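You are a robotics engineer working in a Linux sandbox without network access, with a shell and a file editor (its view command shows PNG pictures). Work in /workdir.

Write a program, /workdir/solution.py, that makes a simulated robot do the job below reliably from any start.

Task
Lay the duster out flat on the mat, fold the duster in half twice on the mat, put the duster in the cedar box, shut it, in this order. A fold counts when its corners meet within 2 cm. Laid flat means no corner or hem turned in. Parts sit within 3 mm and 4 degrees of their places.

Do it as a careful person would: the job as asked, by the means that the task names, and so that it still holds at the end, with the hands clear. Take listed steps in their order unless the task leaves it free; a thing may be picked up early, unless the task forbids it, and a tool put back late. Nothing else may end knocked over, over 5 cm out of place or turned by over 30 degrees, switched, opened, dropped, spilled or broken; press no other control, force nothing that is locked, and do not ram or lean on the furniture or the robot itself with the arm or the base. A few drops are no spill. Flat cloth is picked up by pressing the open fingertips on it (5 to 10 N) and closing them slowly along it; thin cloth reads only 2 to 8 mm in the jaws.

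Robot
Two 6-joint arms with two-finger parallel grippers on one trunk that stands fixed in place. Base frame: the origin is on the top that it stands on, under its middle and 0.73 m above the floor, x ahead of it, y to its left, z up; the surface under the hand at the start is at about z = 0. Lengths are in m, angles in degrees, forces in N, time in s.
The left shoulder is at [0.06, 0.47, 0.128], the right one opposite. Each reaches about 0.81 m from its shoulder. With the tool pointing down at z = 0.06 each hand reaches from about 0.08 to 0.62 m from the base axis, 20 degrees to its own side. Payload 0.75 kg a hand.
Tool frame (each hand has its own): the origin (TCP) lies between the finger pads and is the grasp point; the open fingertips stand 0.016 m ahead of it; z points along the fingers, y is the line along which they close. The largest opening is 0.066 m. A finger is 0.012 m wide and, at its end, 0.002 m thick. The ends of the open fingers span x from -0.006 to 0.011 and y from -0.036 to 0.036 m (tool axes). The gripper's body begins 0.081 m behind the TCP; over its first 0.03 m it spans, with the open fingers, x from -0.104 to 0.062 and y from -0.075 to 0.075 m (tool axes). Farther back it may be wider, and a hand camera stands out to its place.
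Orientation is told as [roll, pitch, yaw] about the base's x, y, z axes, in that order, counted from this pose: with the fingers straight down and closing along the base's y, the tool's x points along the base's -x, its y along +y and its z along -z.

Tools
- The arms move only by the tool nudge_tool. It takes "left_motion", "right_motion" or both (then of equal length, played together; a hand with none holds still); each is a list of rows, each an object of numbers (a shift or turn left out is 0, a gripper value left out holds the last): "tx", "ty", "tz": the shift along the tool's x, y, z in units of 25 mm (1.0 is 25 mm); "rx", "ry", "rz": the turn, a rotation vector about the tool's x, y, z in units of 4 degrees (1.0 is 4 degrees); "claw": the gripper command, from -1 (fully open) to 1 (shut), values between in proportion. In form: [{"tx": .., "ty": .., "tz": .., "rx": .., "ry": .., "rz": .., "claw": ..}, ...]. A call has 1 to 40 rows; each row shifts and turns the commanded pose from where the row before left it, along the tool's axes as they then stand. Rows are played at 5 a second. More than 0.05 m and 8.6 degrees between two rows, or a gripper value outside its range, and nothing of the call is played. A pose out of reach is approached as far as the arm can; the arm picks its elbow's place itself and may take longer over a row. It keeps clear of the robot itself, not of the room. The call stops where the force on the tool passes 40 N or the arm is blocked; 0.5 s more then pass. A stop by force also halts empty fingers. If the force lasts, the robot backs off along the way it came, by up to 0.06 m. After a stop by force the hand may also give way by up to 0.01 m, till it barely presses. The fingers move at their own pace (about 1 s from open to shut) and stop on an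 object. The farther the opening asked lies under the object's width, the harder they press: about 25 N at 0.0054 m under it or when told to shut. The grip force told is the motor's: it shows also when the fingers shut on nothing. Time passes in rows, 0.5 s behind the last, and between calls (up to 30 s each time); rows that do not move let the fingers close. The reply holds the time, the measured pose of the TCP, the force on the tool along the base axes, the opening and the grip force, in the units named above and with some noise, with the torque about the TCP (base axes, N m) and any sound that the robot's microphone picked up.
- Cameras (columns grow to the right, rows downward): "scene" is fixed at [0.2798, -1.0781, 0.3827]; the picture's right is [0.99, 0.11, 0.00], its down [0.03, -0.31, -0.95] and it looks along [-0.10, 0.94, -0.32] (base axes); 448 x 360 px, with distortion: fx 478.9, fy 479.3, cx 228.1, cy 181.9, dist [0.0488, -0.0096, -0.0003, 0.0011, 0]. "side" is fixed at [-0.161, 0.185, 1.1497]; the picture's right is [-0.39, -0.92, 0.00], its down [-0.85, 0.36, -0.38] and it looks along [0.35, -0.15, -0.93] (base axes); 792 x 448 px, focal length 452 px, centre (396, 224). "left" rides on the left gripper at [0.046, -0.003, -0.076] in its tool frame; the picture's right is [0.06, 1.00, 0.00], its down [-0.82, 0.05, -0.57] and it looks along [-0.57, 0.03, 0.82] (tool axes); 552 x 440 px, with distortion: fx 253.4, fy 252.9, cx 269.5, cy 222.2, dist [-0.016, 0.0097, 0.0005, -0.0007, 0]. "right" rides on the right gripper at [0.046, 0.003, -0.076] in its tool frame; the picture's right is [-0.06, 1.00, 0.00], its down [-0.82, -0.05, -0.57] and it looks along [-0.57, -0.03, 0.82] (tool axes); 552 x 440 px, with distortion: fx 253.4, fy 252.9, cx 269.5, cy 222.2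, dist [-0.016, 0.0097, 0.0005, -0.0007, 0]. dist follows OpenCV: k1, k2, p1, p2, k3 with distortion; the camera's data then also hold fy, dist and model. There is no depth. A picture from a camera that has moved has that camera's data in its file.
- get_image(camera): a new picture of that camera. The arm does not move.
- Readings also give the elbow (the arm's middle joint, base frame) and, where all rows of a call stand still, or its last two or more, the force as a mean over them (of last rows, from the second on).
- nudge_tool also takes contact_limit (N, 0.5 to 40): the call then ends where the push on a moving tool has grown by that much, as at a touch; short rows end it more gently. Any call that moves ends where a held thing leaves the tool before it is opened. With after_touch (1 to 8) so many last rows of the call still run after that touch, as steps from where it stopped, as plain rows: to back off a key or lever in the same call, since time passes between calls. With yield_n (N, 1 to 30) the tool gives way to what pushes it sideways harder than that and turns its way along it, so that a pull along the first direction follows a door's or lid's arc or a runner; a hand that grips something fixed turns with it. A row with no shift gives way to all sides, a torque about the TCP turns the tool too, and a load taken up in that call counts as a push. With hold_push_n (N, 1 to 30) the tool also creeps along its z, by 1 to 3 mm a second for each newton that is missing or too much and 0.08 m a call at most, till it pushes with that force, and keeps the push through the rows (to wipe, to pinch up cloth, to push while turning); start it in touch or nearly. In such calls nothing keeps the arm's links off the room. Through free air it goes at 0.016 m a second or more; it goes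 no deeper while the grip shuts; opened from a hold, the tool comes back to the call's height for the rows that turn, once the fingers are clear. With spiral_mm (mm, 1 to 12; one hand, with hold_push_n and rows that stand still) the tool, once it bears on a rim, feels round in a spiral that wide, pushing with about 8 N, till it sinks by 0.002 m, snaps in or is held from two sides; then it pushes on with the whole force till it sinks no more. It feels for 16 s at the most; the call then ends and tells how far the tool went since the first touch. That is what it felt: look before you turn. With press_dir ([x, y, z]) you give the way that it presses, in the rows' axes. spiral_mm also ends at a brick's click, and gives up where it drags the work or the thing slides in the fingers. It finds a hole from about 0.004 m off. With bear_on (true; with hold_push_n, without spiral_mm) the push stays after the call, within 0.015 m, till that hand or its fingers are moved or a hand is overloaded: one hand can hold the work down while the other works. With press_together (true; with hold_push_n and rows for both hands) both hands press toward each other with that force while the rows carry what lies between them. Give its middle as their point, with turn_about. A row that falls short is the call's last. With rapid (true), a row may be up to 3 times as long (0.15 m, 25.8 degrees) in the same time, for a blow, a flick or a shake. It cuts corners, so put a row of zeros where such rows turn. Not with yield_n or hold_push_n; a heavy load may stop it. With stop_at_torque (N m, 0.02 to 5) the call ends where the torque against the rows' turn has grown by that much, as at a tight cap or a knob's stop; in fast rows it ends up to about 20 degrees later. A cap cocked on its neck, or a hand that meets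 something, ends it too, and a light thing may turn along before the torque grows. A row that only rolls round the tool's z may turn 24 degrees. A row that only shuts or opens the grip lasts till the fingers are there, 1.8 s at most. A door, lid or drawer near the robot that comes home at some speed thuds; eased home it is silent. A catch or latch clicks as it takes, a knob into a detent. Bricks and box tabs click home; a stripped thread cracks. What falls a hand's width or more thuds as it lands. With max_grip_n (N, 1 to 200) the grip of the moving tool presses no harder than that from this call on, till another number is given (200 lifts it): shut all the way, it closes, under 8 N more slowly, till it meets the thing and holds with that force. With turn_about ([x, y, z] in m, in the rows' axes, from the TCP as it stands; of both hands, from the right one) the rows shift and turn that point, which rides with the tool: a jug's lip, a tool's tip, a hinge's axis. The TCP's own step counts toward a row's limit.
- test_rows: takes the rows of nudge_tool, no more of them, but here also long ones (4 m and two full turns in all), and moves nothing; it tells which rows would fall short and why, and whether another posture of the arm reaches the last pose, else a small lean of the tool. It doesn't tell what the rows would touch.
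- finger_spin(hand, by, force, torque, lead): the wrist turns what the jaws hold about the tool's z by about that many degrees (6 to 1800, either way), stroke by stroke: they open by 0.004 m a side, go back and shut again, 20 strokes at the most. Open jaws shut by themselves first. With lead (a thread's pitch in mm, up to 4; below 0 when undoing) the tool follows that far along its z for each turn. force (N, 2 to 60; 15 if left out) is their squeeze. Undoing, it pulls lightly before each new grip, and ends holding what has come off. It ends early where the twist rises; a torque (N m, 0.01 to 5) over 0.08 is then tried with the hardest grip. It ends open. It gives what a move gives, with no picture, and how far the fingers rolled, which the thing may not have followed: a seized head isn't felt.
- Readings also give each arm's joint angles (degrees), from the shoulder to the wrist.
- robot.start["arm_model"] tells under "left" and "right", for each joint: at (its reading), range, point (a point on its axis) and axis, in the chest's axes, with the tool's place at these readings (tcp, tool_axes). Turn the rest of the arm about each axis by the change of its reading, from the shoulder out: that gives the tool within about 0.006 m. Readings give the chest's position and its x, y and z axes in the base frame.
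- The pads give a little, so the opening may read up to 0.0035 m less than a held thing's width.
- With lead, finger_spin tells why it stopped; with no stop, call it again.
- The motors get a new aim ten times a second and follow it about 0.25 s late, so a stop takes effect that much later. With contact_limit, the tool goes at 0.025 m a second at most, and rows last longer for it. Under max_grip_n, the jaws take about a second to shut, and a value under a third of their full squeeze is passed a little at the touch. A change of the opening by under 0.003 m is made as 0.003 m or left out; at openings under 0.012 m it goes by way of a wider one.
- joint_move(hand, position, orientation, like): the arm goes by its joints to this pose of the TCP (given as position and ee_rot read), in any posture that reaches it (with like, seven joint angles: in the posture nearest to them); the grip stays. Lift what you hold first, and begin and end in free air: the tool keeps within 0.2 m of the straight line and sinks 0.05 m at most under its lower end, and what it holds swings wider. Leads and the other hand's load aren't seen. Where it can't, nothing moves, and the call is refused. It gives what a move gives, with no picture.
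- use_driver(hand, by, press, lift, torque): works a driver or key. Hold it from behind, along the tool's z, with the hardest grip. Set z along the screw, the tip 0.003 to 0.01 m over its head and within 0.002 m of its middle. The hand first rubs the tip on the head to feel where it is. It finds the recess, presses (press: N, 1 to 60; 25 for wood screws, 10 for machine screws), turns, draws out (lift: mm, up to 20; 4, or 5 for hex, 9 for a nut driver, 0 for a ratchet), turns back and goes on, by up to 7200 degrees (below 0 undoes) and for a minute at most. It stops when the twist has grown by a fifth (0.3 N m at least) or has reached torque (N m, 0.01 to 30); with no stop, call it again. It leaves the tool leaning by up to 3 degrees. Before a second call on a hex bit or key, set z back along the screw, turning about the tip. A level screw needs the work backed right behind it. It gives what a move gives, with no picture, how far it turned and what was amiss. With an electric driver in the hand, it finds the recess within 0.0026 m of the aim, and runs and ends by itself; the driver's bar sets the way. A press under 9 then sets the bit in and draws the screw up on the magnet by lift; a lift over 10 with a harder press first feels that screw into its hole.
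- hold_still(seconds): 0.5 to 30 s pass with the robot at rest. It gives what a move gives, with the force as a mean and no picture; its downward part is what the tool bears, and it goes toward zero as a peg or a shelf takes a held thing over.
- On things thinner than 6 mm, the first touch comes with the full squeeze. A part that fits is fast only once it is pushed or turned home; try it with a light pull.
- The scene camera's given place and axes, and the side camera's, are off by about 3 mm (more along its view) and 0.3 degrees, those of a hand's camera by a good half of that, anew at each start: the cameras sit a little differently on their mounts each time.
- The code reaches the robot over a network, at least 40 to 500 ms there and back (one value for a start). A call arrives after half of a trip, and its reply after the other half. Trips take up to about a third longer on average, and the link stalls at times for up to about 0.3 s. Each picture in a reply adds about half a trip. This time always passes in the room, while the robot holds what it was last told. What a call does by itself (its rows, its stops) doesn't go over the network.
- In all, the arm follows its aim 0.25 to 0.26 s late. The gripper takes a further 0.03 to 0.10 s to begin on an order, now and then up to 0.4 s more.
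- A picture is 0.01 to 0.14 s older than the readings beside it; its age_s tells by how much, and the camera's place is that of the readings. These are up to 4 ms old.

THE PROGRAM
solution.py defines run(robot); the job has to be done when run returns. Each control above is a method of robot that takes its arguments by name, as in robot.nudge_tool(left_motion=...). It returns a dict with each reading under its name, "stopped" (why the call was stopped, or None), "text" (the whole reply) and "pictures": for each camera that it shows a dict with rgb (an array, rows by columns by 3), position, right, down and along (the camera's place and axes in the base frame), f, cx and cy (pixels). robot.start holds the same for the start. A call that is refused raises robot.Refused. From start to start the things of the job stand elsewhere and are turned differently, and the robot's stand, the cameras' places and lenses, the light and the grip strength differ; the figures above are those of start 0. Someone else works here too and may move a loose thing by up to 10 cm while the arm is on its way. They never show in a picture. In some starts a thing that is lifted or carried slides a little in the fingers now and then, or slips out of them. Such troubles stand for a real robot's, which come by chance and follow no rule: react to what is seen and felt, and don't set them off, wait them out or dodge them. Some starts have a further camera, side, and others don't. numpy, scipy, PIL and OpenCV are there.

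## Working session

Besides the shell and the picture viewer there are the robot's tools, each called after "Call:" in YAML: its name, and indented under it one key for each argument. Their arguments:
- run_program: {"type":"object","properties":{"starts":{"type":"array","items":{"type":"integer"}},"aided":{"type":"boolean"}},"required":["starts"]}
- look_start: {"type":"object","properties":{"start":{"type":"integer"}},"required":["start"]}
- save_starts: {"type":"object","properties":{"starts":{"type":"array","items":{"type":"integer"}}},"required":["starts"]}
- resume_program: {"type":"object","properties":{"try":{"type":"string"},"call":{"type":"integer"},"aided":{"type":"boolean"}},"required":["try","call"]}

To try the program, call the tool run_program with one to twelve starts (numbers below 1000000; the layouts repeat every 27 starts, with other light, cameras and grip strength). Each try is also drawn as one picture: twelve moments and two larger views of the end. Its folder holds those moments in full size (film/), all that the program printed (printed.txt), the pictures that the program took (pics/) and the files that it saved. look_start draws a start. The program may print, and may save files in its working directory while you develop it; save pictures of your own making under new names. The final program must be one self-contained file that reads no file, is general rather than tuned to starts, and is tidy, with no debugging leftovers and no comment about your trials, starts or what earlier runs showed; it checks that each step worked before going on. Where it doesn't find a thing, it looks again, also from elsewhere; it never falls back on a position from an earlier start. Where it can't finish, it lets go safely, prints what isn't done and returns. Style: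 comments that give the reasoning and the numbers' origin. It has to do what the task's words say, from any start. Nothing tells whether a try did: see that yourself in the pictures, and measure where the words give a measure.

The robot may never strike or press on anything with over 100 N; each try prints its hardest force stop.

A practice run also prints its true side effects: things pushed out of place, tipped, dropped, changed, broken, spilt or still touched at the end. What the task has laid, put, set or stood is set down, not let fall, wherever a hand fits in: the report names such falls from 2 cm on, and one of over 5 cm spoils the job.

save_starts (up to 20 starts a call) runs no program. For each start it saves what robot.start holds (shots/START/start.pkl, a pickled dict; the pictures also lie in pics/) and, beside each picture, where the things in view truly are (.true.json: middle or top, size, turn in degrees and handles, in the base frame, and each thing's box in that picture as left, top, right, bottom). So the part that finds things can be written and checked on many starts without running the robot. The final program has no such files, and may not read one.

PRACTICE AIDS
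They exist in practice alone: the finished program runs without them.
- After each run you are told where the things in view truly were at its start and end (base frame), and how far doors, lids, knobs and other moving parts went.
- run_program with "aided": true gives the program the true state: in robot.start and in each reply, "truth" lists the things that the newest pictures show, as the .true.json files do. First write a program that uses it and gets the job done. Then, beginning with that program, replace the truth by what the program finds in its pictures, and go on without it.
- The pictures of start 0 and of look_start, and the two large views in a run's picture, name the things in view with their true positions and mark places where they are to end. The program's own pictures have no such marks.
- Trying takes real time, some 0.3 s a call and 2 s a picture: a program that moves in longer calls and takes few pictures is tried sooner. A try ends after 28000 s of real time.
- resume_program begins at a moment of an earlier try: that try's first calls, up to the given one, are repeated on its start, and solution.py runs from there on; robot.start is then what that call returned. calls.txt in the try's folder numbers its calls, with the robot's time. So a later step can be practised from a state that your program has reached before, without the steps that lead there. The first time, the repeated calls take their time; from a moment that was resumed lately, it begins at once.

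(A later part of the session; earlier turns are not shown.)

```bash
cd /workdir; cat src/58_scout.py; cat tmp/raise.py; cat devh.py
```

```text
# ---------------------------------------------------------------- looking about

# Fingertip poses (x, y, z, yaw, lean).  The first list scans the bench in front of the robot; the
# others count from the mat's middle and differ in every joint, so that each offset shows.
SCAN = [(0.24, -0.22, 0.24, 20, -25), (0.32, -0.08, 0.2, 45, -10), (0.38, -0.32, 0.24, 20, -20),
        (0.2, -0.3, 0.24, 80, 0)]
SIGHTS = {"right": [(0.04, -0.03, 0.2, 110, -10), (0.11, 0.01, 0.08, 60, 10), (0.04, -0.07, 0.1, -20, 0),
                    (0.04, -0.17, 0.16, 50, 20), (0.1, -0.05, 0.15, 0, -15), (0.06, 0.0, 0.14, 80, 0)],
          "left": [(0.14, 0.33, 0.24, -90, -10), (0.02, 0.31, 0.2, -80, 15), (0.06, 0.15, 0.12, -140, 0),
                   (0.04, 0.13, 0.08, -70, 15), (0.06, 0.15, 0.13, 0, -10), (0.1, 0.13, 0.15, -45, 0),
                   (0.08, 0.18, 0.16, -100, 10)]}
ENOUGH_SIGHTS = 5


def side_of(arm):
    return np.sign(arm.shoulder[1])


def resting_pose(arm):
    """High up, clear of the mat and of the other arm."""
    return tip_pose(vec(0.27, 0.27 * side_of(arm), 0.2), attitude(-50 * side_of(arm)))


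class Scout:
    """Moves the hands' cameras about to find the mat, the box, its lid and the duster."""

    def __init__(self, rig):
        self.rig = rig
        self.calibration = Calibration(rig)
        self.views = [arm.view for arm in rig.arms]

    def on_mat(self, x, y):
        return (self.calibration.mat @ vec(x, y, 0, 1))[:2]

    def from_mat(self, places):
        return (places - self.calibration.mat[:2, 3]) @ self.calibration.mat[:2, :2]

    def wooden(self, places):
        """The side of the bench beyond the mat's left edge, where the box has its place."""
        return self.from_mat(places)[..., 1] > MAT_SIZE / 2 + 0.008

    def look_from(self, arm, pose):
        """A picture from this pose, with the other hand out of the way; None if it cannot get there."""
        rig, other = self.rig, self.rig.other(arm)
        if not arm.reaches(pose):
            return None
        goals = {arm: pose}
        if side_of(other) * other.tip[1] < 0.22:
            goals[other] = resting_pose(other)
            if not rig.allows(rig.route(goals)):
                rig.travel({other: goals.pop(other)})
        if not rig.allows(rig.route(goals)):
            return None
        rig.travel(goals)
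        self.views.append(rig.look(arm))
        return arm.view

    def rest(self):
        """Draws the hands back, first the one that is in the other's way."""
        for arm in sorted(self.rig.arms, key=lambda arm: -side_of(arm) * arm.tip[1]):
            if norm(arm.tip - tip_of(resting_pose(arm))) > 0.03:
                self.rig.travel({arm: resting_pose(arm)})

    def calibrate(self):
        def sight(arm, place, z, yaw, lean):
            view = self.look_from(arm, tip_pose(vec(place, z), attitude(yaw, lean)))
            return view is not None and self.calibration.add(view)

        if not any(sight(self.rig.right, vec(x, y), *rest) for x, y, *rest in SCAN):
            raise Trouble("the mat is not in sight")
        for arm in (self.rig.right, self.rig.left):
            for x, y, *rest in SIGHTS[arm.name]:
                if self.calibration.count(arm) < ENOUGH_SIGHTS:
                    sight(arm, self.calibration.mat[:2, 3] + (x, y), *rest)
            if self.calibration.count(arm) < 3:
                raise Trouble(f"the {arm.name} hand's camera does not make out the mat")
        self.balance_colours()

    def balance_colours(self):
        """The mat is grey, and so tells each camera's colour cast."""
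        points = np.pad(Chart(self.on_mat(0, 0), 0.36, 0.01).places, ((0, 0), (0, 0), (0, 1)))
        for view in self.views:
            view.pose = view.arm.camera_pose(view.angles, view.told)
        for arm in self.rig.arms:
            colours = [sample(view.rgb, view.project(points))[sight_quality(points, view, view.pose, view.tool) > 0]
                       for view in self.views if view.arm is arm]
            arm.grey = np.median(np.vstack(colours), axis=0) + 3

    def likely_places(self, vivid):
        """Where the pictures so far show most of the duster's colour, or of the wood's; then the rest."""
        chart = Chart((0.25, 0), 1.5, 0.01)
        points = np.dstack([chart.places, np.full(chart.places.shape[:2], 0.02)])
        left = (np.abs(chart.places[..., 0] - 0.24) < 0.24) & (np.abs(chart.places[..., 1]) < 0.6)
        for _ in range(8):
            seen = hits = 0
            for view in self.views:
                orange, bright = hues(view)
                shown = sight_quality(points, view, view.pose, view.tool) > 0
                seen = seen + shown
                hits = hits + shown * (chart.draw(view, (orange > ORANGE) & (bright == vivid), 0.02) > 0.5)
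            promise = blur(hits / np.maximum(seen, 1) + 0.05 * (seen == 0), 5)
            place = chart.places[np.unravel_index(np.argmax(np.where(left, promise, -1)), left.shape)]
            left &= np.linalg.norm(chart.places - place, axis=2) > 0.1
            yield place

    def look_down(self, arm, place, height):
        """A picture from straight over a place, with the fingers leaning out of the way."""
        for turn in (90, 60, 30):
            pose = tip_pose(UP * height, attitude(-turn * side_of(arm), -25))
            camera = pose @ inverse(arm.view.tool) @ arm.view.pose
            view = self.look_from(arm, shifted(pose, vec(place - camera[:2, 3], 0)))
            if view is not None:
                return view
        return None

    def find(self, name, seen_in, guesses):
        """What seen_in makes of a picture from straight over the thing."""
        for place in itertools.chain(guesses, self.likely_places(vivid=False)):
            for _ in range(3):
                view = self.look_down(self.rig.left, place, 0.17)
                found = view and seen_in(view)
                if not found:
                    break
                if norm(found[0] - place) < 0.025:
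                    return found
                place = found[0]
        raise Trouble(f"the {name} is not in sight")

    def view_of(self, wanted):
        """A picture that shows as much of these points as one can, as steeply as it can."""
        wanted = wanted[::max(1, len(wanted) // 300)]
        middle = wanted.mean(0)[:2]
        arm = self.rig.left if self.from_mat(middle)[1] > 0.17 else self.rig.right
        mount, now, options = inverse(arm.view.tool) @ arm.view.pose, arm.pose, []
        shifts = (-0.12, -0.06, 0, 0.06, 0.12)
        for yaw, lean, x, y, z in itertools.product((0, 45, 90), (-28, -10, 10), shifts, shifts, (0.17, 0.23, 0.3)):
            pose = tip_pose(vec(middle + (x, y), z), attitude(-yaw * side_of(arm), lean))
            quality = sight_quality(wanted, arm.view, pose @ mount, pose)
            effort = 0.1 * norm(pose[:3, 3] - now[:3, 3]) + 0.03 * norm(rotvec_of(pose[:3, :3].T @ now[:3, :3]))
            options.append(((quality > 0).mean() + 0.5 * quality.mean() - effort, pose))
        options = (pose for _, pose in sorted(options, key=lambda option: -option[0]) if arm.reaches(pose))
        for pose in itertools.islice(options, 12):
            view = self.look_from(arm, pose)
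            if view is not None:
                return view
        return None

    def inspect(self, quad):
        """The quad once more, with each corner seen from straight above: a curled one hides at a slant."""
        outline = quad.outline
        for corner in quad.corners:
            near = np.linalg.norm(outline.chart.places - corner, axis=2) < 0.02
            view = self.view_of(outline.points[near]) if outline.quality[near].mean() < 0.96 else None
            if view is not None:
                outline.add(view)
        if outline.mask is None:
            raise Trouble("the duster has gone from its place")
        return Quad(outline.close())

    def duster(self, guess=None, radius=0.19, height=0.003):
        """The duster's whole outline, traced at this height."""
        for place in itertools.chain([] if guess is None else [guess], self.likely_places(vivid=True)):
            outline = Outline(place, height, self.wooden)
            wanted = outline.points[np.linalg.norm(outline.chart.places - place, axis=2) < radius]
            for _ in range(5):
                view = self.view_of(wanted)
                if view is not None:
                    outline.add(view)
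                if view is None or outline.mask is None:
                    break
                wanted = outline.unseen()
                if len(wanted) == 0:
                    break
            if outline.mask is not None:
                return outline.close()
        raise Trouble("the duster is not in sight")
import sys,glob,pickle,numpy as np
sys.path.insert(0,'/workdir/tmp'); sys.path.insert(0,'/workdir')
import build; exec(build.lib())
class A: pass
def view_of_look(f):
    d=pickle.load(open(f,'rb')); st=dict(d['read']); st['arm_model']=d['model']
    if 'chest position' not in st: return None
    a=Arm(d['cam'],st); a.errors=d['errors'][d['cam']]; a.grey=d['grey'][d['cam']]
    pic=dict(d['pic']); pic['rgb']=cv2.imdecode(pic['rgb'],1)
    return View(pic,a)
def height(views,corner,out):
    chart=Chart(corner,0.12,0.001); rows=[]
    for v in views:
        pts=np.pad(Chart(corner-0.01*out,0.05,0.01).places,((0,0),(0,0),(0,1)))
        if sight_quality(pts,v,v.pose,v.tool).min()==0: continue
        cloth=chart.draw(v,hues(v)[0],0.003)>ORANGE
        places=chart.places[grow(shrink(cloth,1),1)]-corner
        places=places[places[:,1]+corner[1]<0.08]
        if not len(places): continue
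        reach=places@out; tip=places[reach>reach.max()-0.0015].mean(0)
        slant=(tip+corner-v.pose[:2,3])/v.pose[2,3]
        rows.append((tip,slant))
    if len(rows)<2: return None,len(rows),0
    T=np.array([r[0] for r in rows]); S=np.array([r[1] for r in rows]); T=T-T.mean(0); S=S-S.mean(0)
    return (T*S).sum()/(S*S).sum()+0.003,len(rows),np.sqrt((S*S).sum()*2)
for run in sys.argv[1:]:
  for d in sorted(glob.glob('/workdir/runs/%s_start*'%run)):
    O=[pickle.load(open(f,'rb')) for f in sorted(glob.glob(d+'/out*.pkl'))]
    for o,n in zip(O,O[1:]):
        if n['tag']=='F1' and o['tag']!='F1':
            views=[view_of_look(d+'/look%03d.pkl'%k) for k in o['looks']]
            q=o['quad']; c=o['truth']; s=[]
            for k in q:
                z=c[np.linalg.norm(c[:,:2]-k,axis=1).argmin(),2]; b=np.linalg.norm(o['rim']-k,axis=1).min()
                h,m,base=height(views,k,unit(k-q.mean(0)))
                s.append('z%2d b%d est %s n%d base%.1f'%(z*1000,b*1000,'--' if h is None else '%2d'%(h*1000),m,base))
            print(d.split('/')[-1],len(views),' | '.join(s))
import os, pickle, builtins, time, traceback
np.set_printoptions(precision=4,suppress=True,linewidth=200,legacy='1.25')
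LOG=open('log.txt','a',buffering=1)
def log(*a): builtins.print(*a,file=LOG)
def print(*a): builtins.print(*a); log('PRINT',*a)
START=int(os.getcwd().split('start')[-1].split('_')[0])
mm=lambda x: np.round(np.asarray(x,float)*1000).astype(int).tolist()
class Spy:
    """wraps the robot: logs every call and keeps pictures"""
    def __init__(s,robot): s.r=robot; s.start=robot.start; s.Refused=robot.Refused; s.n=0; s.calls=0; s.truth={t['name']:t for t in robot.start.get('truth',[])}; s.last=robot.start; s.job=None; s.tag=''; s.outs=0; s.kind='start'; s.tests=0
    def __getattr__(s,name):
        def call(**kw):
            r=getattr(s.r,name)(**kw); s.calls+=1
            for t in r.get('truth',[]): s.truth[t['name']]=t
            if name=='get_image':
                s.n+=1; pic=dict(r['pictures'][kw['camera']]); pic['rgb']=cv2.imencode('.png',pic['rgb'])[1]; j=s.job
                pickle.dump(dict(cam=kw['camera'],pic=pic,read={k:v for k,v in s.last.items() if k not in('pictures','truth')},truth=dict(s.truth),tag=s.tag,model=s.start['arm_model'],
                    errors={a.name:a.errors for a in j.rig.arms} if j else None,grey={a.name:a.grey for a in j.rig.arms} if j else None,mat=j.scout.calibration.mat if j else None),open('look%03d.pkl'%s.n,'wb'))
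                log(' #%d look %d %s'%(s.calls,s.n,kw['camera']),s.tag)
            elif name=='test_rows':
                s.tests+=1
                if 'short' in r['text']: log(' #%d test'%s.calls,r['text'][:260].replace('\n',' | '))
            elif 'left_position' in r:
                s.last=r
                for h in('left','right'):
                    if h+'_motion' in kw or kw.get('hand')==h:
                        log(' #%d t%.1f'%(s.calls,r['t']),h[0],len(kw.get(h+'_motion',[])),r[h+'_position'],r[h+'_ee_rot'],'F',r.get(h+'_mean force',r[h+'_ft_force']),'w',r[h+'_width'],r[h+'_finger_force'],{k:v for k,v in kw.items() if 'motion' not in k} or '',('STOP '+r['stopped'][:110]) if r['stopped'] else '',[l[:150] for l in r['text'].split('\n') if 'short' in l or 'sound' in l or 'heard' in l] or '')
            return r
        return call
    def mine(s,P):
        m=s.job.scout.calibration.mat
        return (np.asarray(P,float)-[0.158,-0.131,0])@(spin('z',wrap(bearing(m[:3,0]),90))).T+m[:3,3]
    def corners(s): return s.mine(s.truth['duster']['own_corners']) if 'duster' in s.truth else None
    def now(s): return 't%.0f #%d'%(s.last.get('t',0),s.calls)
SPY=None
def patch(owner,name):
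    def deco(f):
        old=getattr(owner,name); setattr(owner,name,lambda *a,**k: f(old,*a,**k)); return f
    return deco
@patch(Outline,'add')
def _(old,o,view): o.__dict__.setdefault('looks',[]).append(SPY.n); return old(o,view)
@patch(Quad,'__init__')
def _(old,q,o):
    old(q,o); SPY.outs+=1; c=SPY.corners(); d=SPY.truth.get('duster',{})
    tr=''
    if c is not None: tr='true sides %s diag %s open %s top %s'%(mm([norm((c[i]-c[(i+1)%4])[:2]) for i in range(4)]),mm([norm((c[0]-c[2])[:2]),norm((c[1]-c[3])[:2])]),d['lies_open'],d['top_z'])+' z%s'%mm([c[np.linalg.norm(c[:,:2]-k,axis=1).argmin(),2] for k in q.corners])+(' GAPS %s %s'%(gaps(),mm(c)) if SPY.kind in('F1','F2','box') else '')
    log('QUAD',SPY.outs,SPY.kind,SPY.now(),'open %.2f'%o.openness,'mid',mm(q.middle),'sides',mm(q.sides),'diag',mm(q.diagonals),'blunt',mm(q.blunt),'tip',[int(o.angles(0.01)[(i+np.arange(-8,9))%len(o.rim)].min()) for i in np.linalg.norm(o.rim[:,None]-q.corners,axis=2).argmin(0)],'stray',mm(q.stray),tr)
    pickle.dump(dict(rim=o.rim,truth=c,tag=SPY.kind,looks=list(o.looks),open=o.openness,height=o.height,quad=q.corners,duster=d,call=SPY.calls),open('out%03d.pkl'%SPY.outs,'wb'))
def mark(pts):
    if not SPY.outs: return
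    f='out%03d.pkl'%SPY.outs; o=pickle.load(open(f,'rb')); o['marks']=pts; pickle.dump(o,open(f,'wb'))
@patch(Job,'next_move')
def _(old,job,q,*a):
    o=q.outline; log('HEMS',[(round(d,1),int(norm(o.rim[a]-o.rim[b])*1000),int(bearing(o.rim[b]-o.rim[a]))) for d,a,b in o.hems()[:4]])
    kind,plan=old(job,q,*a); SPY.kind=kind; return kind,plan
_ff=first_feasible
def first_feasible(rig,makers,wooden=None):
    t0=time.process_time(); n=[0]; k=SPY.tests
    def count():
        for m in makers: n[0]+=1; yield m
    p=_ff(rig,count(),wooden); log('PLAN',type(p).__name__,'tried',n[0],'tests',SPY.tests-k,'cpu %.1f'%(time.process_time()-t0),mm(p.end) if isinstance(p,Lay) else '')
    if hasattr(p,'grips'): mark([g.spot for g in p.grips.values()])
    return p
@patch(Lay,'carry')
def _(old,p,rig,*a):
    ok=old(p,rig,*a); log('ACT',SPY.kind,ok,mm([a.width*10 for a in p.grips]),SPY.now())
    if not ok: SPY.kind+='-x'
    return ok
@patch(Lay,'take')
def _(old,p,rig,*a):
    ok=old(p,rig,*a)
    if not ok: log('ACT',SPY.kind,'missed',mm([a.width*10 for a in p.grips]),SPY.now()); SPY.kind+='-m'
    return ok
@patch(Job,'make_move')
def _(old,job,*a):
    try: return old(job,*a)
    except Trouble as t: log('TROUBLE',t,SPY.now()); SPY.kind+='-t'; raise
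@patch(Wipe,'carry')
def _(old,p,rig): old(p,rig); log('ACT',SPY.kind,SPY.now())
@patch(Job,'fold')
def _(old,job,q,folds,*a): SPY.kind='F1' if folds is first_folds else 'F2'; log('STEP',SPY.kind,SPY.now()); return old(job,q,folds,*a)
@patch(Job,'stow')
def _(old,job,q): SPY.kind='box'; log('STEP stow',SPY.now()); return old(job,q)
@patch(Job,'shut')
def _(old,job): log('STEP shut',SPY.now()); return old(job)
@patch(Stow,'take')
def _(old,p,rig):
    mark([p.nip[1]]); ok=old(p,rig); shot('left','bite'); log('ACT bite',ok,rig.left.width,mm(rig.left.tip),gaps() if SPY.corners() is not None else '',SPY.now()); return ok
@patch(Shut,'take')
def _(old,p,rig):
    h=old(p,rig); log('ACT knob',h is not None,p.arm.width,SPY.now()); return h
@patch(Scout,'find')
def _(old,s,name,*a):
    f=old(s,name,*a); t=SPY.truth.get('cedar '+name); log('FOUND',name,np.round(f[0]*1000,1),np.round(f[1:],4),(np.round(SPY.mine(t['centre'])*1000,1),t['yaw'],t['tilt']) if t else '',SPY.now()); return f
@patch(Scout,'calibrate')
def _(old,s):
    old(s); c=s.calibration; log('CAL',[c.count(a) for a in s.rig.arms],mm(c.mat[:2,3]),round(bearing(c.mat[:3,0]),1),[a.grey for a in s.rig.arms],SPY.now())
    pickle.dump(({a.name:a.errors for a in s.rig.arms},c.mat,SPY.start['arm_model'],{a.name:a.grey for a in s.rig.arms}),open('/workdir/tmp/cal%d.pkl'%START,'wb'))
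@patch(Job,'__init__')
def _(old,job,robot): old(job,robot); SPY.job=job
def TP(x,y,z,yaw,lean=0): return tip_pose(vec(x,y,z),attitude(yaw,lean))
def rejob(boot='cal'):
    errors,mat,model,*grey=pickle.load(open('/workdir/tmp/%s%d.pkl'%(boot,START),'rb'))
    st=dict(SPY.start)
    if 'left_position' not in st: st.update(SPY.hold_still(seconds=0.5))
    st['arm_model']=model; SPY.start=st; SPY.last=st; job=Job(SPY); job.scout.calibration.mat=mat
    for a in job.rig.arms: a.errors=errors[a.name]; a.grey=grey[0][a.name] if grey else None; a.view.pose=a.camera_pose(a.view.angles,a.view.told); a.view.tool=a.pose
    return job
def shot(cam='scene',tag=''):
    SPY.tag=tag; SPY.get_image(camera=cam); SPY.tag=''
_run=run
def main(): _run(SPY)
def run(robot):
    global SPY
    SPY=Spy(robot)
    try: main()
    except Exception: log('CRASH',traceback.format_exc())
    log('END',SPY.now())
_pinch=pinch
def pinch(rig,grips,bite):
    fold=SPY.kind=='F1'; c0=SPY.corners()
    ok=_pinch(rig,grips,bite)
    if fold and c0 is not None:
        SPY.tag='pinched'; rig.look(rig.right); SPY.tag=''
        c=SPY.corners(); o=np.argsort(c0[:,0]+0.1*c0[:,1])
        log('PINCHED',[(mm((a.tip-vec(g.spot,0))*10),round(np.degrees(np.arcsin(a.pose[2,1])),1)) for a,g in grips.items()],[(a.width,SPY.last[a.name+'_finger_force']) for a in grips],'spots',mm([g.spot for g in grips.values()]),'corners',mm(c0[o,:2]),'moved',mm((c-c0)[o,:2]))
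    return ok
@patch(Rig,'follow')
def _(old,rig,stages,**k):
    r=old(rig,stages,**k)
    if SPY.kind=='F1' and holding(rig.arms) and SPY.corners() is not None:
        shot(tag='held'); c=SPY.corners(); log('HELD',mm([a.tip for a in rig.arms]),[a.width for a in rig.arms],mm(c))
    return r

def gaps():
    c=SPY.corners(); return c is not None and mm([norm(c[i]-c[j]) for i,j in ((0,1),(1,2),(2,3),(3,0),(0,2),(1,3))])

def pairs():
    c=SPY.corners(); return mm(c) if c is not None else None
@patch(TurnOver,'take')
def _(old,p,rig):
    ok=old(p,rig); shot('right','scooped'); log('ACT scoop',ok,[a.width for a in rig.arms],'tips',mm([a.tip for a in rig.arms]),'plan',mm([p.starts[a] for a in rig.arms]),pairs(),SPY.now()); return ok
@patch(TurnOver,'corner_shift')
def _(old,p,view,e):
    r=old(p,view,e); log('ACT shift',mm(r),'target',mm(p.target),'tip',mm(SPY.job.rig.right.tip),pairs()); return r
@patch(TurnOver,'carry')
def _(old,p,rig):
    ok=old(p,rig); log('ACT turned',ok,SPY.now()); return ok
_mv=Rig.move
def _move(rig,ways,speed=0.18,*a,**k):
    r=_mv(rig,ways,speed,*a,**k)
    if SPY.kind=='F2' and speed==0.0351 and LEGS: shot('right','leg'); log('LEG',mm(rig.left.tip),mm(rig.right.tip),pairs())
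    return r
Rig.move=_move; LEGS=True
@patch(Iron,'carry')
def _(old,p,rig): old(p,rig); log('ACT',SPY.kind,SPY.now())

_scoop=scoop
def scoop(rig,arm,*a):
    ok=_scoop(rig,arm,*a)
    if SPY.kind=='box': log('ACT nip',ok,arm.width)
    return ok
_shut_beak=shut_beak
def shut_beak(rig,arm):
    if SPY.kind=='F2': shot('right','leg'); log('LEG',mm(rig.left.tip),mm(rig.right.tip),pairs())
    return _shut_beak(rig,arm)
@patch(Rig,'settle')
def _(old,rig,goals,within=0.0015,tries=3):
    r=old(rig,goals,within,tries)
    if SPY.kind=='F2' and within==0.002 and len(goals)==2: shot('right','ramp'); log('LEG ramp',mm(rig.left.tip),mm(rig.right.tip),pairs())
    return r
```

```bash
cd /workdir; cat src/75_fold.py src/80_lid.py
```

```text
# ---------------------------------------------------------------- plans for folding and stowing

def first_folds(rig, flat, place):
    """Pinched up by the middles of its side hems, the cloth hangs in two equal halves: that is the fold.

    The hands then turn a quarter and lay it over to the left.  They lean outward just enough to
    pinch at the same time: one pinch alone would pull the cloth askew.
    """
    right, left = flat.at(0.5, 0), flat.at(0.5, 1)
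    along = unit(left - right)
    spots = left - 0.022 * along, right + 0.022 * along
    for end_y, way, crease, lean in itertools.product((0.095, 0.075, 0.055), (0.18, 0.16), (180, 0), (10, 13)):
        # The lower half goes round the outside of the bend, so it is given 7 mm more than the upper one.
        grips = {arm: Grip(spot + 0.0035 * heading(crease), attitude(bearing(along) + 90 + 90 * side_of(arm), lean))
                 for arm, spot in zip(rig.arms, spots)}
        end = place + vec(-0.004, end_y)
        if hands_gap(*(grip.pose(0.005) for grip in grips.values())) >= HANDS_APART:
            # The cloth is let down till its corners touch before it moves on.  They are then dragged
            # over the mat for 4 cm, which keeps the lower ones from being rolled under.
            yield lambda: Lay(grips, 0.044, 0.13, end - vec(0, way), end, wrap(crease - bearing(along)), drop=0.022)


class TurnOver:
    """A plan for the second fold: the strip's far end is turned over onto its near end.

    A pinch from above would leave the lower layer behind, and a finger pushed under the cloth would
    shift it.  So the left hand pinches the crease, which joins the layers, and lifts it until the far
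    end stands on its hems like a ramp.  The right hand's jaws go round the ramp's foot.  The ramp is
    lowered onto one finger while the other rolls on top, and they take the corners by their faces.
    """

    BITE = 0.03
    # The holds, as distances from the far edge and from the strip's side.
    CREASE_HOLD, CORNER_HOLD = (0.04, 0.022), (0.03, 0.03)
    # The stiff crease holds the upper half back and to the right, and the beak draws the corners
    # along as it leaves.  So each hand goes this much farther toward the robot and to the left.
    CREASE_LAG, CORNER_LAG = (0.0, 0.008), (0.006, 0.005)
    # The left fingertips on their way up: how far they have gone toward the hems, their height and tilt.
    RAMP = ((0.0, 0.015, 0), (0.005, 0.03, 25), (0.015, 0.055, 25), (0.03, 0.078, 20), (0.047, 0.093, 12))
    # The right hand's inner fingertip as the ramp comes down: its distances from where the far edge
    # and the hems lay, and its height; then the hand's heading, tilt and roll.
    ROLL = ((0.009, 0.056, 0.016, 170, 46, 10), (0.011, 0.043, 0.013, 164, 48, 35),
            (0.014, 0.032, 0.011, 157, 49, 62), (0.019, 0.026, 0.009, 150, 50, 90))

    def __init__(self, rig, strip, near_end, lean):
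        left, right = rig.arms
        ahead = self.ahead = unit(strip.at(1, 0.5) - strip.at(0, 0.5))
        aside = self.aside = across(ahead)
        yaw = bearing(ahead)

        def tilted(tilt, turn, lean):
            return rotation(-vec(ahead, 0) * np.radians(tilt)) @ attitude(yaw + turn, lean)

        # The strip is first drawn ahead, so that the left hand ends clear of the mast.
        self.drag = ahead * max(0.01, near_end - strip.at(0, 1)[0])
        self.target = strip.at(0, 0) + self.drag
        self.starts, self.ends = {}, {}
        for arm, side, (depth, inset), (back, over) in ((left, 1, self.CREASE_HOLD, self.CREASE_LAG),
                                                        (right, 0, self.CORNER_HOLD, self.CORNER_LAG)):
            inward = -side_of(arm) * inset * aside
            self.starts[arm] = strip.at(1, side) - depth * ahead + inward
            self.ends[arm] = strip.at(0, side) + self.drag + (depth - back) * ahead + inward + over * aside
        # The inner finger stays put, while the outer one pushes the crease up against it.
        self.grips = {left: Grip(self.starts[left] + aside * self.BITE / 2, attitude(yaw, lean), -aside).anchored()}
        self.lift = [tip_pose(vec(self.starts[left] - way * aside, height), tilted(tilt, 0, lean))
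                     for way, height, tilt in self.RAMP]
        roll = [skimming(strip.at(1, 0) - depth * ahead + inset * aside, beak(heading(yaw + turn), tilt, -roll),
                         FULL_OPENING, height) for depth, inset, height, turn, tilt, roll in self.ROLL]
        self.before = shifted(roll[0], vec(0.04 * ahead, 0.002))
        self.lowering = [dict(zip(rig.arms, poses)) for poses in zip(self.lift[::-1], roll)]
        # Each hand's axes at the turn's start, top and end.  Both keep their wrists outward.
        self.axes = {left: (tilted(25, 0, lean), tilted(0, -90, 44), tilted(35, -180, 20)),
                     right: (roll[-1][:3, :3], tilted(0, 90, 38), beak(heading(yaw + 30), 45, 90))}
        self.heights = {left: (0.03, 0.02), right: (0.02, 0.012)}

    def arc(self, shares, shift=0.0):
        """Stages of the turn.  It is flatter than a half circle, so the cloth never pulls taut."""
        stages = []
        for share in shares:
            stages.append({})
            for arm, axes in self.axes.items():
                start, end = self.starts[arm] + self.drag, self.ends[arm] + shift
                half = int(share > 0.5)
                R = between(pose_of(0, axes[half]), pose_of(0, axes[half + 1]), 2 * share - half)[:3, :3]
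                height = np.interp(share, (0, 1), self.heights[arm]) + 0.33 * norm(end - start) * np.sin(np.pi * share)
                stages[-1][arm] = tip_pose(vec(start + (end - start) * (1 - np.cos(np.pi * share)) / 2, height), R)
        return stages

    def reach_in(self, rig):
        return rig.route({rig.right: shifted(self.before, vec(-0.02 * self.aside, 0.05))}) + [{rig.right: self.before}]

    def stages(self, rig):
        lift = [{rig.left: pose} for pose in self.lift]
        return (approach(rig, hover(self.grips)) + lift[:1] + self.reach_in(rig) + lift[1:] + self.lowering
                + self.arc(np.linspace(0, 1, 9)))

    def take(self, rig):
        left, right = rig.arms
        if (not pinch(rig, self.grips, self.BITE) or rig.move({left: self.lift[0]}, speed=0.06)
                or rig.follow(self.reach_in(rig), speed=0.2) or rig.move({left: self.lift[1:]}, speed=0.08)):
            return False
        rig.settle({left: self.lift[-1], right: self.before}, within=0.002, tries=2)
        # Each aim stays ahead of its hand by what friction and weight hold the hand back.
        leads = {arm: arm.aim @ inverse(arm.pose) for arm in rig.arms}
        for stages in (self.lowering[:1], self.lowering[1:]):
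            if rig.follow([{arm: leads[arm] @ pose for arm, pose in stage.items()} for stage in stages], speed=0.06):
                return False
        rig.settle(self.lowering[-1], within=0.003, tries=1)
        # Two flat layers read 2.4 mm, and one reads half of that.
        if shut_beak(rig, right) and holding([left]) and right.width > 0.0017:
            return True
        draw_out(rig, [right])
        return False

    def corner_shift(self, view, expected):
        """How far the near corner lies from its planned place: the stiff crease pushes it about."""
        chart = Chart(self.target, 0.14, 0.001)
        cloth = chart.draw(view, (hues(view)[0] > ORANGE) & (view.rgb[..., 0] > 0.4 * view.arm.grey[0]), 0.002) > 0.5
        places = chart.places[grow(shrink(cloth, 1), 1)] - self.target
        if len(places):
            shift = places[np.argmin(places @ (self.ahead + self.aside))]
            if norm(shift) < 0.06:
                return shift
        return expected

    def carry(self, rig):
        """True if the cloth stayed in both hands until it lay."""
        if rig.follow(self.arc(np.linspace(0, 0.87, 8)), speed=0.1) or not holding(rig.arms):
            return False
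        # Following the near corner pushes it a little farther, so it is looked at twice.
        shift = self.corner_shift(rig.look(rig.right), vec(0, 0))
        rig.follow(self.arc([0.87], shift), speed=0.06)
        last, = self.arc([1.0], self.corner_shift(rig.look(rig.right), shift))
        rig.move(last, speed=0.06)
        rig.settle(last, tries=2)
        draw_out(rig, rig.arms)
        return True


def second_folds(rig, strip, place):
    for near_end, lean in itertools.product((-0.105, -0.09), (30, 36)):
        yield lambda: TurnOver(rig, strip, place[0] + near_end, lean)


class Stow:
    """A plan: the left hand takes the packet well inside its left side and lays it into the box.

    Held on a crease, the layers would fan out as they hang; held far from both creases, they cannot.
    But cloth does not slide up a finger.  So the right hand first nips the closed corner, which stands
    off the mat, and lifts it: the left hand's finger then gets under that side without touching it.
    """

    OPENING, LIFT = 0.04, 0.055             # of the right hand
    # The left hand's lower fingertip on its way under the packet, as (distance outside it, height).
    # Above 6 mm it may pass between the packet's halves, and below 2 mm it digs into the mat.
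    RUN = ((0.024, 0.012), (0.02, 0.0075), (0.013, 0.0045), (0.002, 0.004), (-0.011, 0.004), (-0.025, 0.0045))
    # The fingertips' way down, as (distance past the box's middle, height).  The packet hangs 0.09 m
    # below them: its low end brushes over the rim, and so trails when it lands.
    WAY_IN = ((-0.12, 0.19), (-0.12, 0.16), (-0.08, 0.135), (-0.045, 0.105), (-0.015, 0.072), (0.005, 0.047),
              (0.02, 0.035))
    OFF_MIDDLE = 0.013                      # how much nearer than the side's middle the left hand holds

    def __init__(self, rig, packet, box, skew):
        left, right = rig.arms
        ahead, out = unit(packet.at(1, 0.5) - packet.at(0, 0.5)), unit(packet.at(1, 1) - packet.middle)
        aside, yaw = across(ahead), bearing(ahead)
        reach = packet.outline.rim @ out
        corner = packet.outline.rim[reach > reach.max() - 0.015].mean(0)
        corner = corner + out * (reach.max() - corner @ out)
        self.nip, self.R = [corner + 0.012 * out, corner - 0.018 * out], beak(heading(yaw + 180 - skew), 45, -90)
        self.before = {right: skimming(self.nip[0], self.R, self.OPENING, 0.012)}
        # As it lifts, the right hand swings its wrist out of the left one's way.
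        self.lift = tip_pose(vec(self.nip[1] - 0.006 * out, self.LIFT), beak(heading(yaw + 165 - skew), 68, -90))
        edge, R = packet.at(0.5, 1) - 0.012 * out, beak(-aside, 45, 90)
        self.entry, *self.run = [skimming(edge + way * aside, R, FULL_OPENING, height) for way, height in self.RUN]
        inward = heading(yaw + 90 + wrap(box[1] - yaw, 90))
        held, middle = tip_of(self.run[-1])[:2], box[0] + self.OFF_MIDDLE * across(inward)
        way_in = [tip_pose(vec(middle + way * inward, height), beak(-inward, 35, 90)) for way, height in self.WAY_IN]
        self.way = [tip_pose(vec(held - 0.005 * aside, 0.06), R), tip_pose(vec(held - 0.03 * aside, 0.13), R),
                    tip_pose(vec((held + tip_of(way_in[0])[:2]) / 2, 0.185), R)] + way_in

    def stages(self, rig):
        left, right = rig.arms
        return (approach(rig, self.before) + [{right: self.lift}] + approach(rig, {left: self.entry})
                + [{left: self.run[-1]}, {right: shifted(self.lift, -0.05 * self.lift[:3, 2])}]
                + [{left: pose} for pose in self.way])

    def take(self, rig):
        left, right = rig.arms
        come_to(rig, self.before, self.OPENING)
        # Lower than 3 mm the fingertip sticks on the mat; the packet's corner is 10 mm high and more.
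        if (scoop(rig, right, *(skimming(place, self.R, self.OPENING, 0.004) for place in self.nip))
                and not rig.move({right: self.lift}, speed=0.06) and holding([right])):
            rig.settle({right: self.lift}, tries=1)
            come_to(rig, {left: self.entry}, FULL_OPENING)
            # Each step puts right what friction made the last one miss.
            if not any(rig.move({left: shifted(left.aim, pose[:3, 3] - left.pose[:3, 3])}, speed=0.04)
                       for pose in self.run):
                for _ in range(3):
                    if not rig.play({left: [(None, now) for now in vec(np.linspace(left.width, 0, 8)[1:], 0, 0)]}):
                        break
            # All four layers read 3 mm or more, and the upper half alone 2.4 mm.
            if not 0.0027 < left.width < 0.012:
                draw_out(rig, [left])
        draw_out(rig, [right])
        return holding([left])

    def carry(self, rig):
        """True if the packet stayed in the hand until it lay in the box."""
        arm = rig.left
        rig.travel({rig.right: resting_pose(rig.right)})
        if rig.move({arm: self.way}, speed=0.1) or not holding([arm]):
            return False
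        pose = arm.aim
        upward = pose[:3, 1] * np.sign(pose[2, 1])
        rig.play({arm: [(shifted(pose, upward * opening / 2), opening) for opening in (0.007, 0.014, 0.02, 0.02)]})
        rig.move({arm: [shifted(arm.aim, -pose[:3, 2] * way) for way in (0.03, 0.1)]}, speed=0.07)
        return True


def stows(rig, packet, box):
    for skew in (15, 25, 35):
        yield lambda: Stow(rig, packet, box, skew)
# ---------------------------------------------------------------- the lid

class Shut:
    """A plan: the left hand takes the lid by its knob and sets it into the box's mouth."""

    def __init__(self, arm, lid, height, box, hand_yaw):
        self.arm = arm
        self.lid = pose_of(vec(lid[0], height), spin("z", lid[1]))
        self.seat = pose_of(vec(box[0], LID_ON_BOX), spin("z", lid[1] + wrap(box[1] - lid[1], 90)))
        self.grasp = tip_pose(vec(lid[0], height + 0.003), attitude(hand_yaw))

    def way(self, held):
        """The hand's poses for a lid that lies at 'held' in its axes; the lid's plug clears the rim."""
        return [pose_of(vec(lid[:2, 3], height), lid[:3, :3]) @ inverse(held)
                for lid, height in ((self.lid, 0.1), (self.seat, 0.1), (self.seat, LID_ON_BOX))]

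    def before(self):
        return {self.arm: shifted(self.grasp, 0.035 * UP)}

    def stages(self, rig):
        return approach(rig, self.before()) + [{self.arm: pose}
                                               for pose in [self.grasp] + self.way(inverse(self.grasp) @ self.lid)]

    def holds_knob(self):
        return abs(self.arm.width - KNOB_WIDTH) < 0.004

    def take(self, rig):
        """Where the lid then lies in the hand's axes; None if the knob was not there."""
        arm = self.arm
        come_to(rig, self.before(), 0.05)
        # The hand's camera sees the knob to the last, in case the lid has been moved meanwhile.
        knob = knob_in(rig.look(arm), self.lid[:2, 3], self.lid[2, 3])
        if knob is None or norm(knob - self.lid[:2, 3]) > 0.004:
            return None
        rig.sink_toward(arm, self.grasp, (0.015, 0.005, 0.0))
        rig.jaws([arm], 0.0, rows=6)
        if not self.holds_knob():
            return None
        held = inverse(arm.pose) @ self.lid
        held[1, 3] = 0.0                    # the jaws centre the knob between them
        return held

    def carry(self, rig):
        arm, held = self.arm, self.take(rig)
        if held is not None:
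            *high, seat = self.way(held)
            if not rig.move({arm: high}, speed=0.11) and self.holds_knob():
                rig.sink_toward(arm, seat, (0.022, 0.016, 0.012, 0.009))
            self.set_down(rig)
        rig.jaws([arm], 0.05, rows=4)
        rise(rig, [arm], 0.13)

    def set_down(self, rig):
        """Sinks in steps of 2.5 mm until the lid is borne by what is under it."""
        arm, idle = self.arm, None
        while self.holds_knob() and tip_of(arm.aim)[2] > LID_ON_BOARD - 0.005:
            rig.play({arm: [(shifted(arm.aim, -0.0025 * UP), None)] + [(None, None)] * 3})
            idle = arm.force[2] if idle is None else min(idle, arm.force[2])
            if arm.force[2] > idle + 4.5:
                break
```

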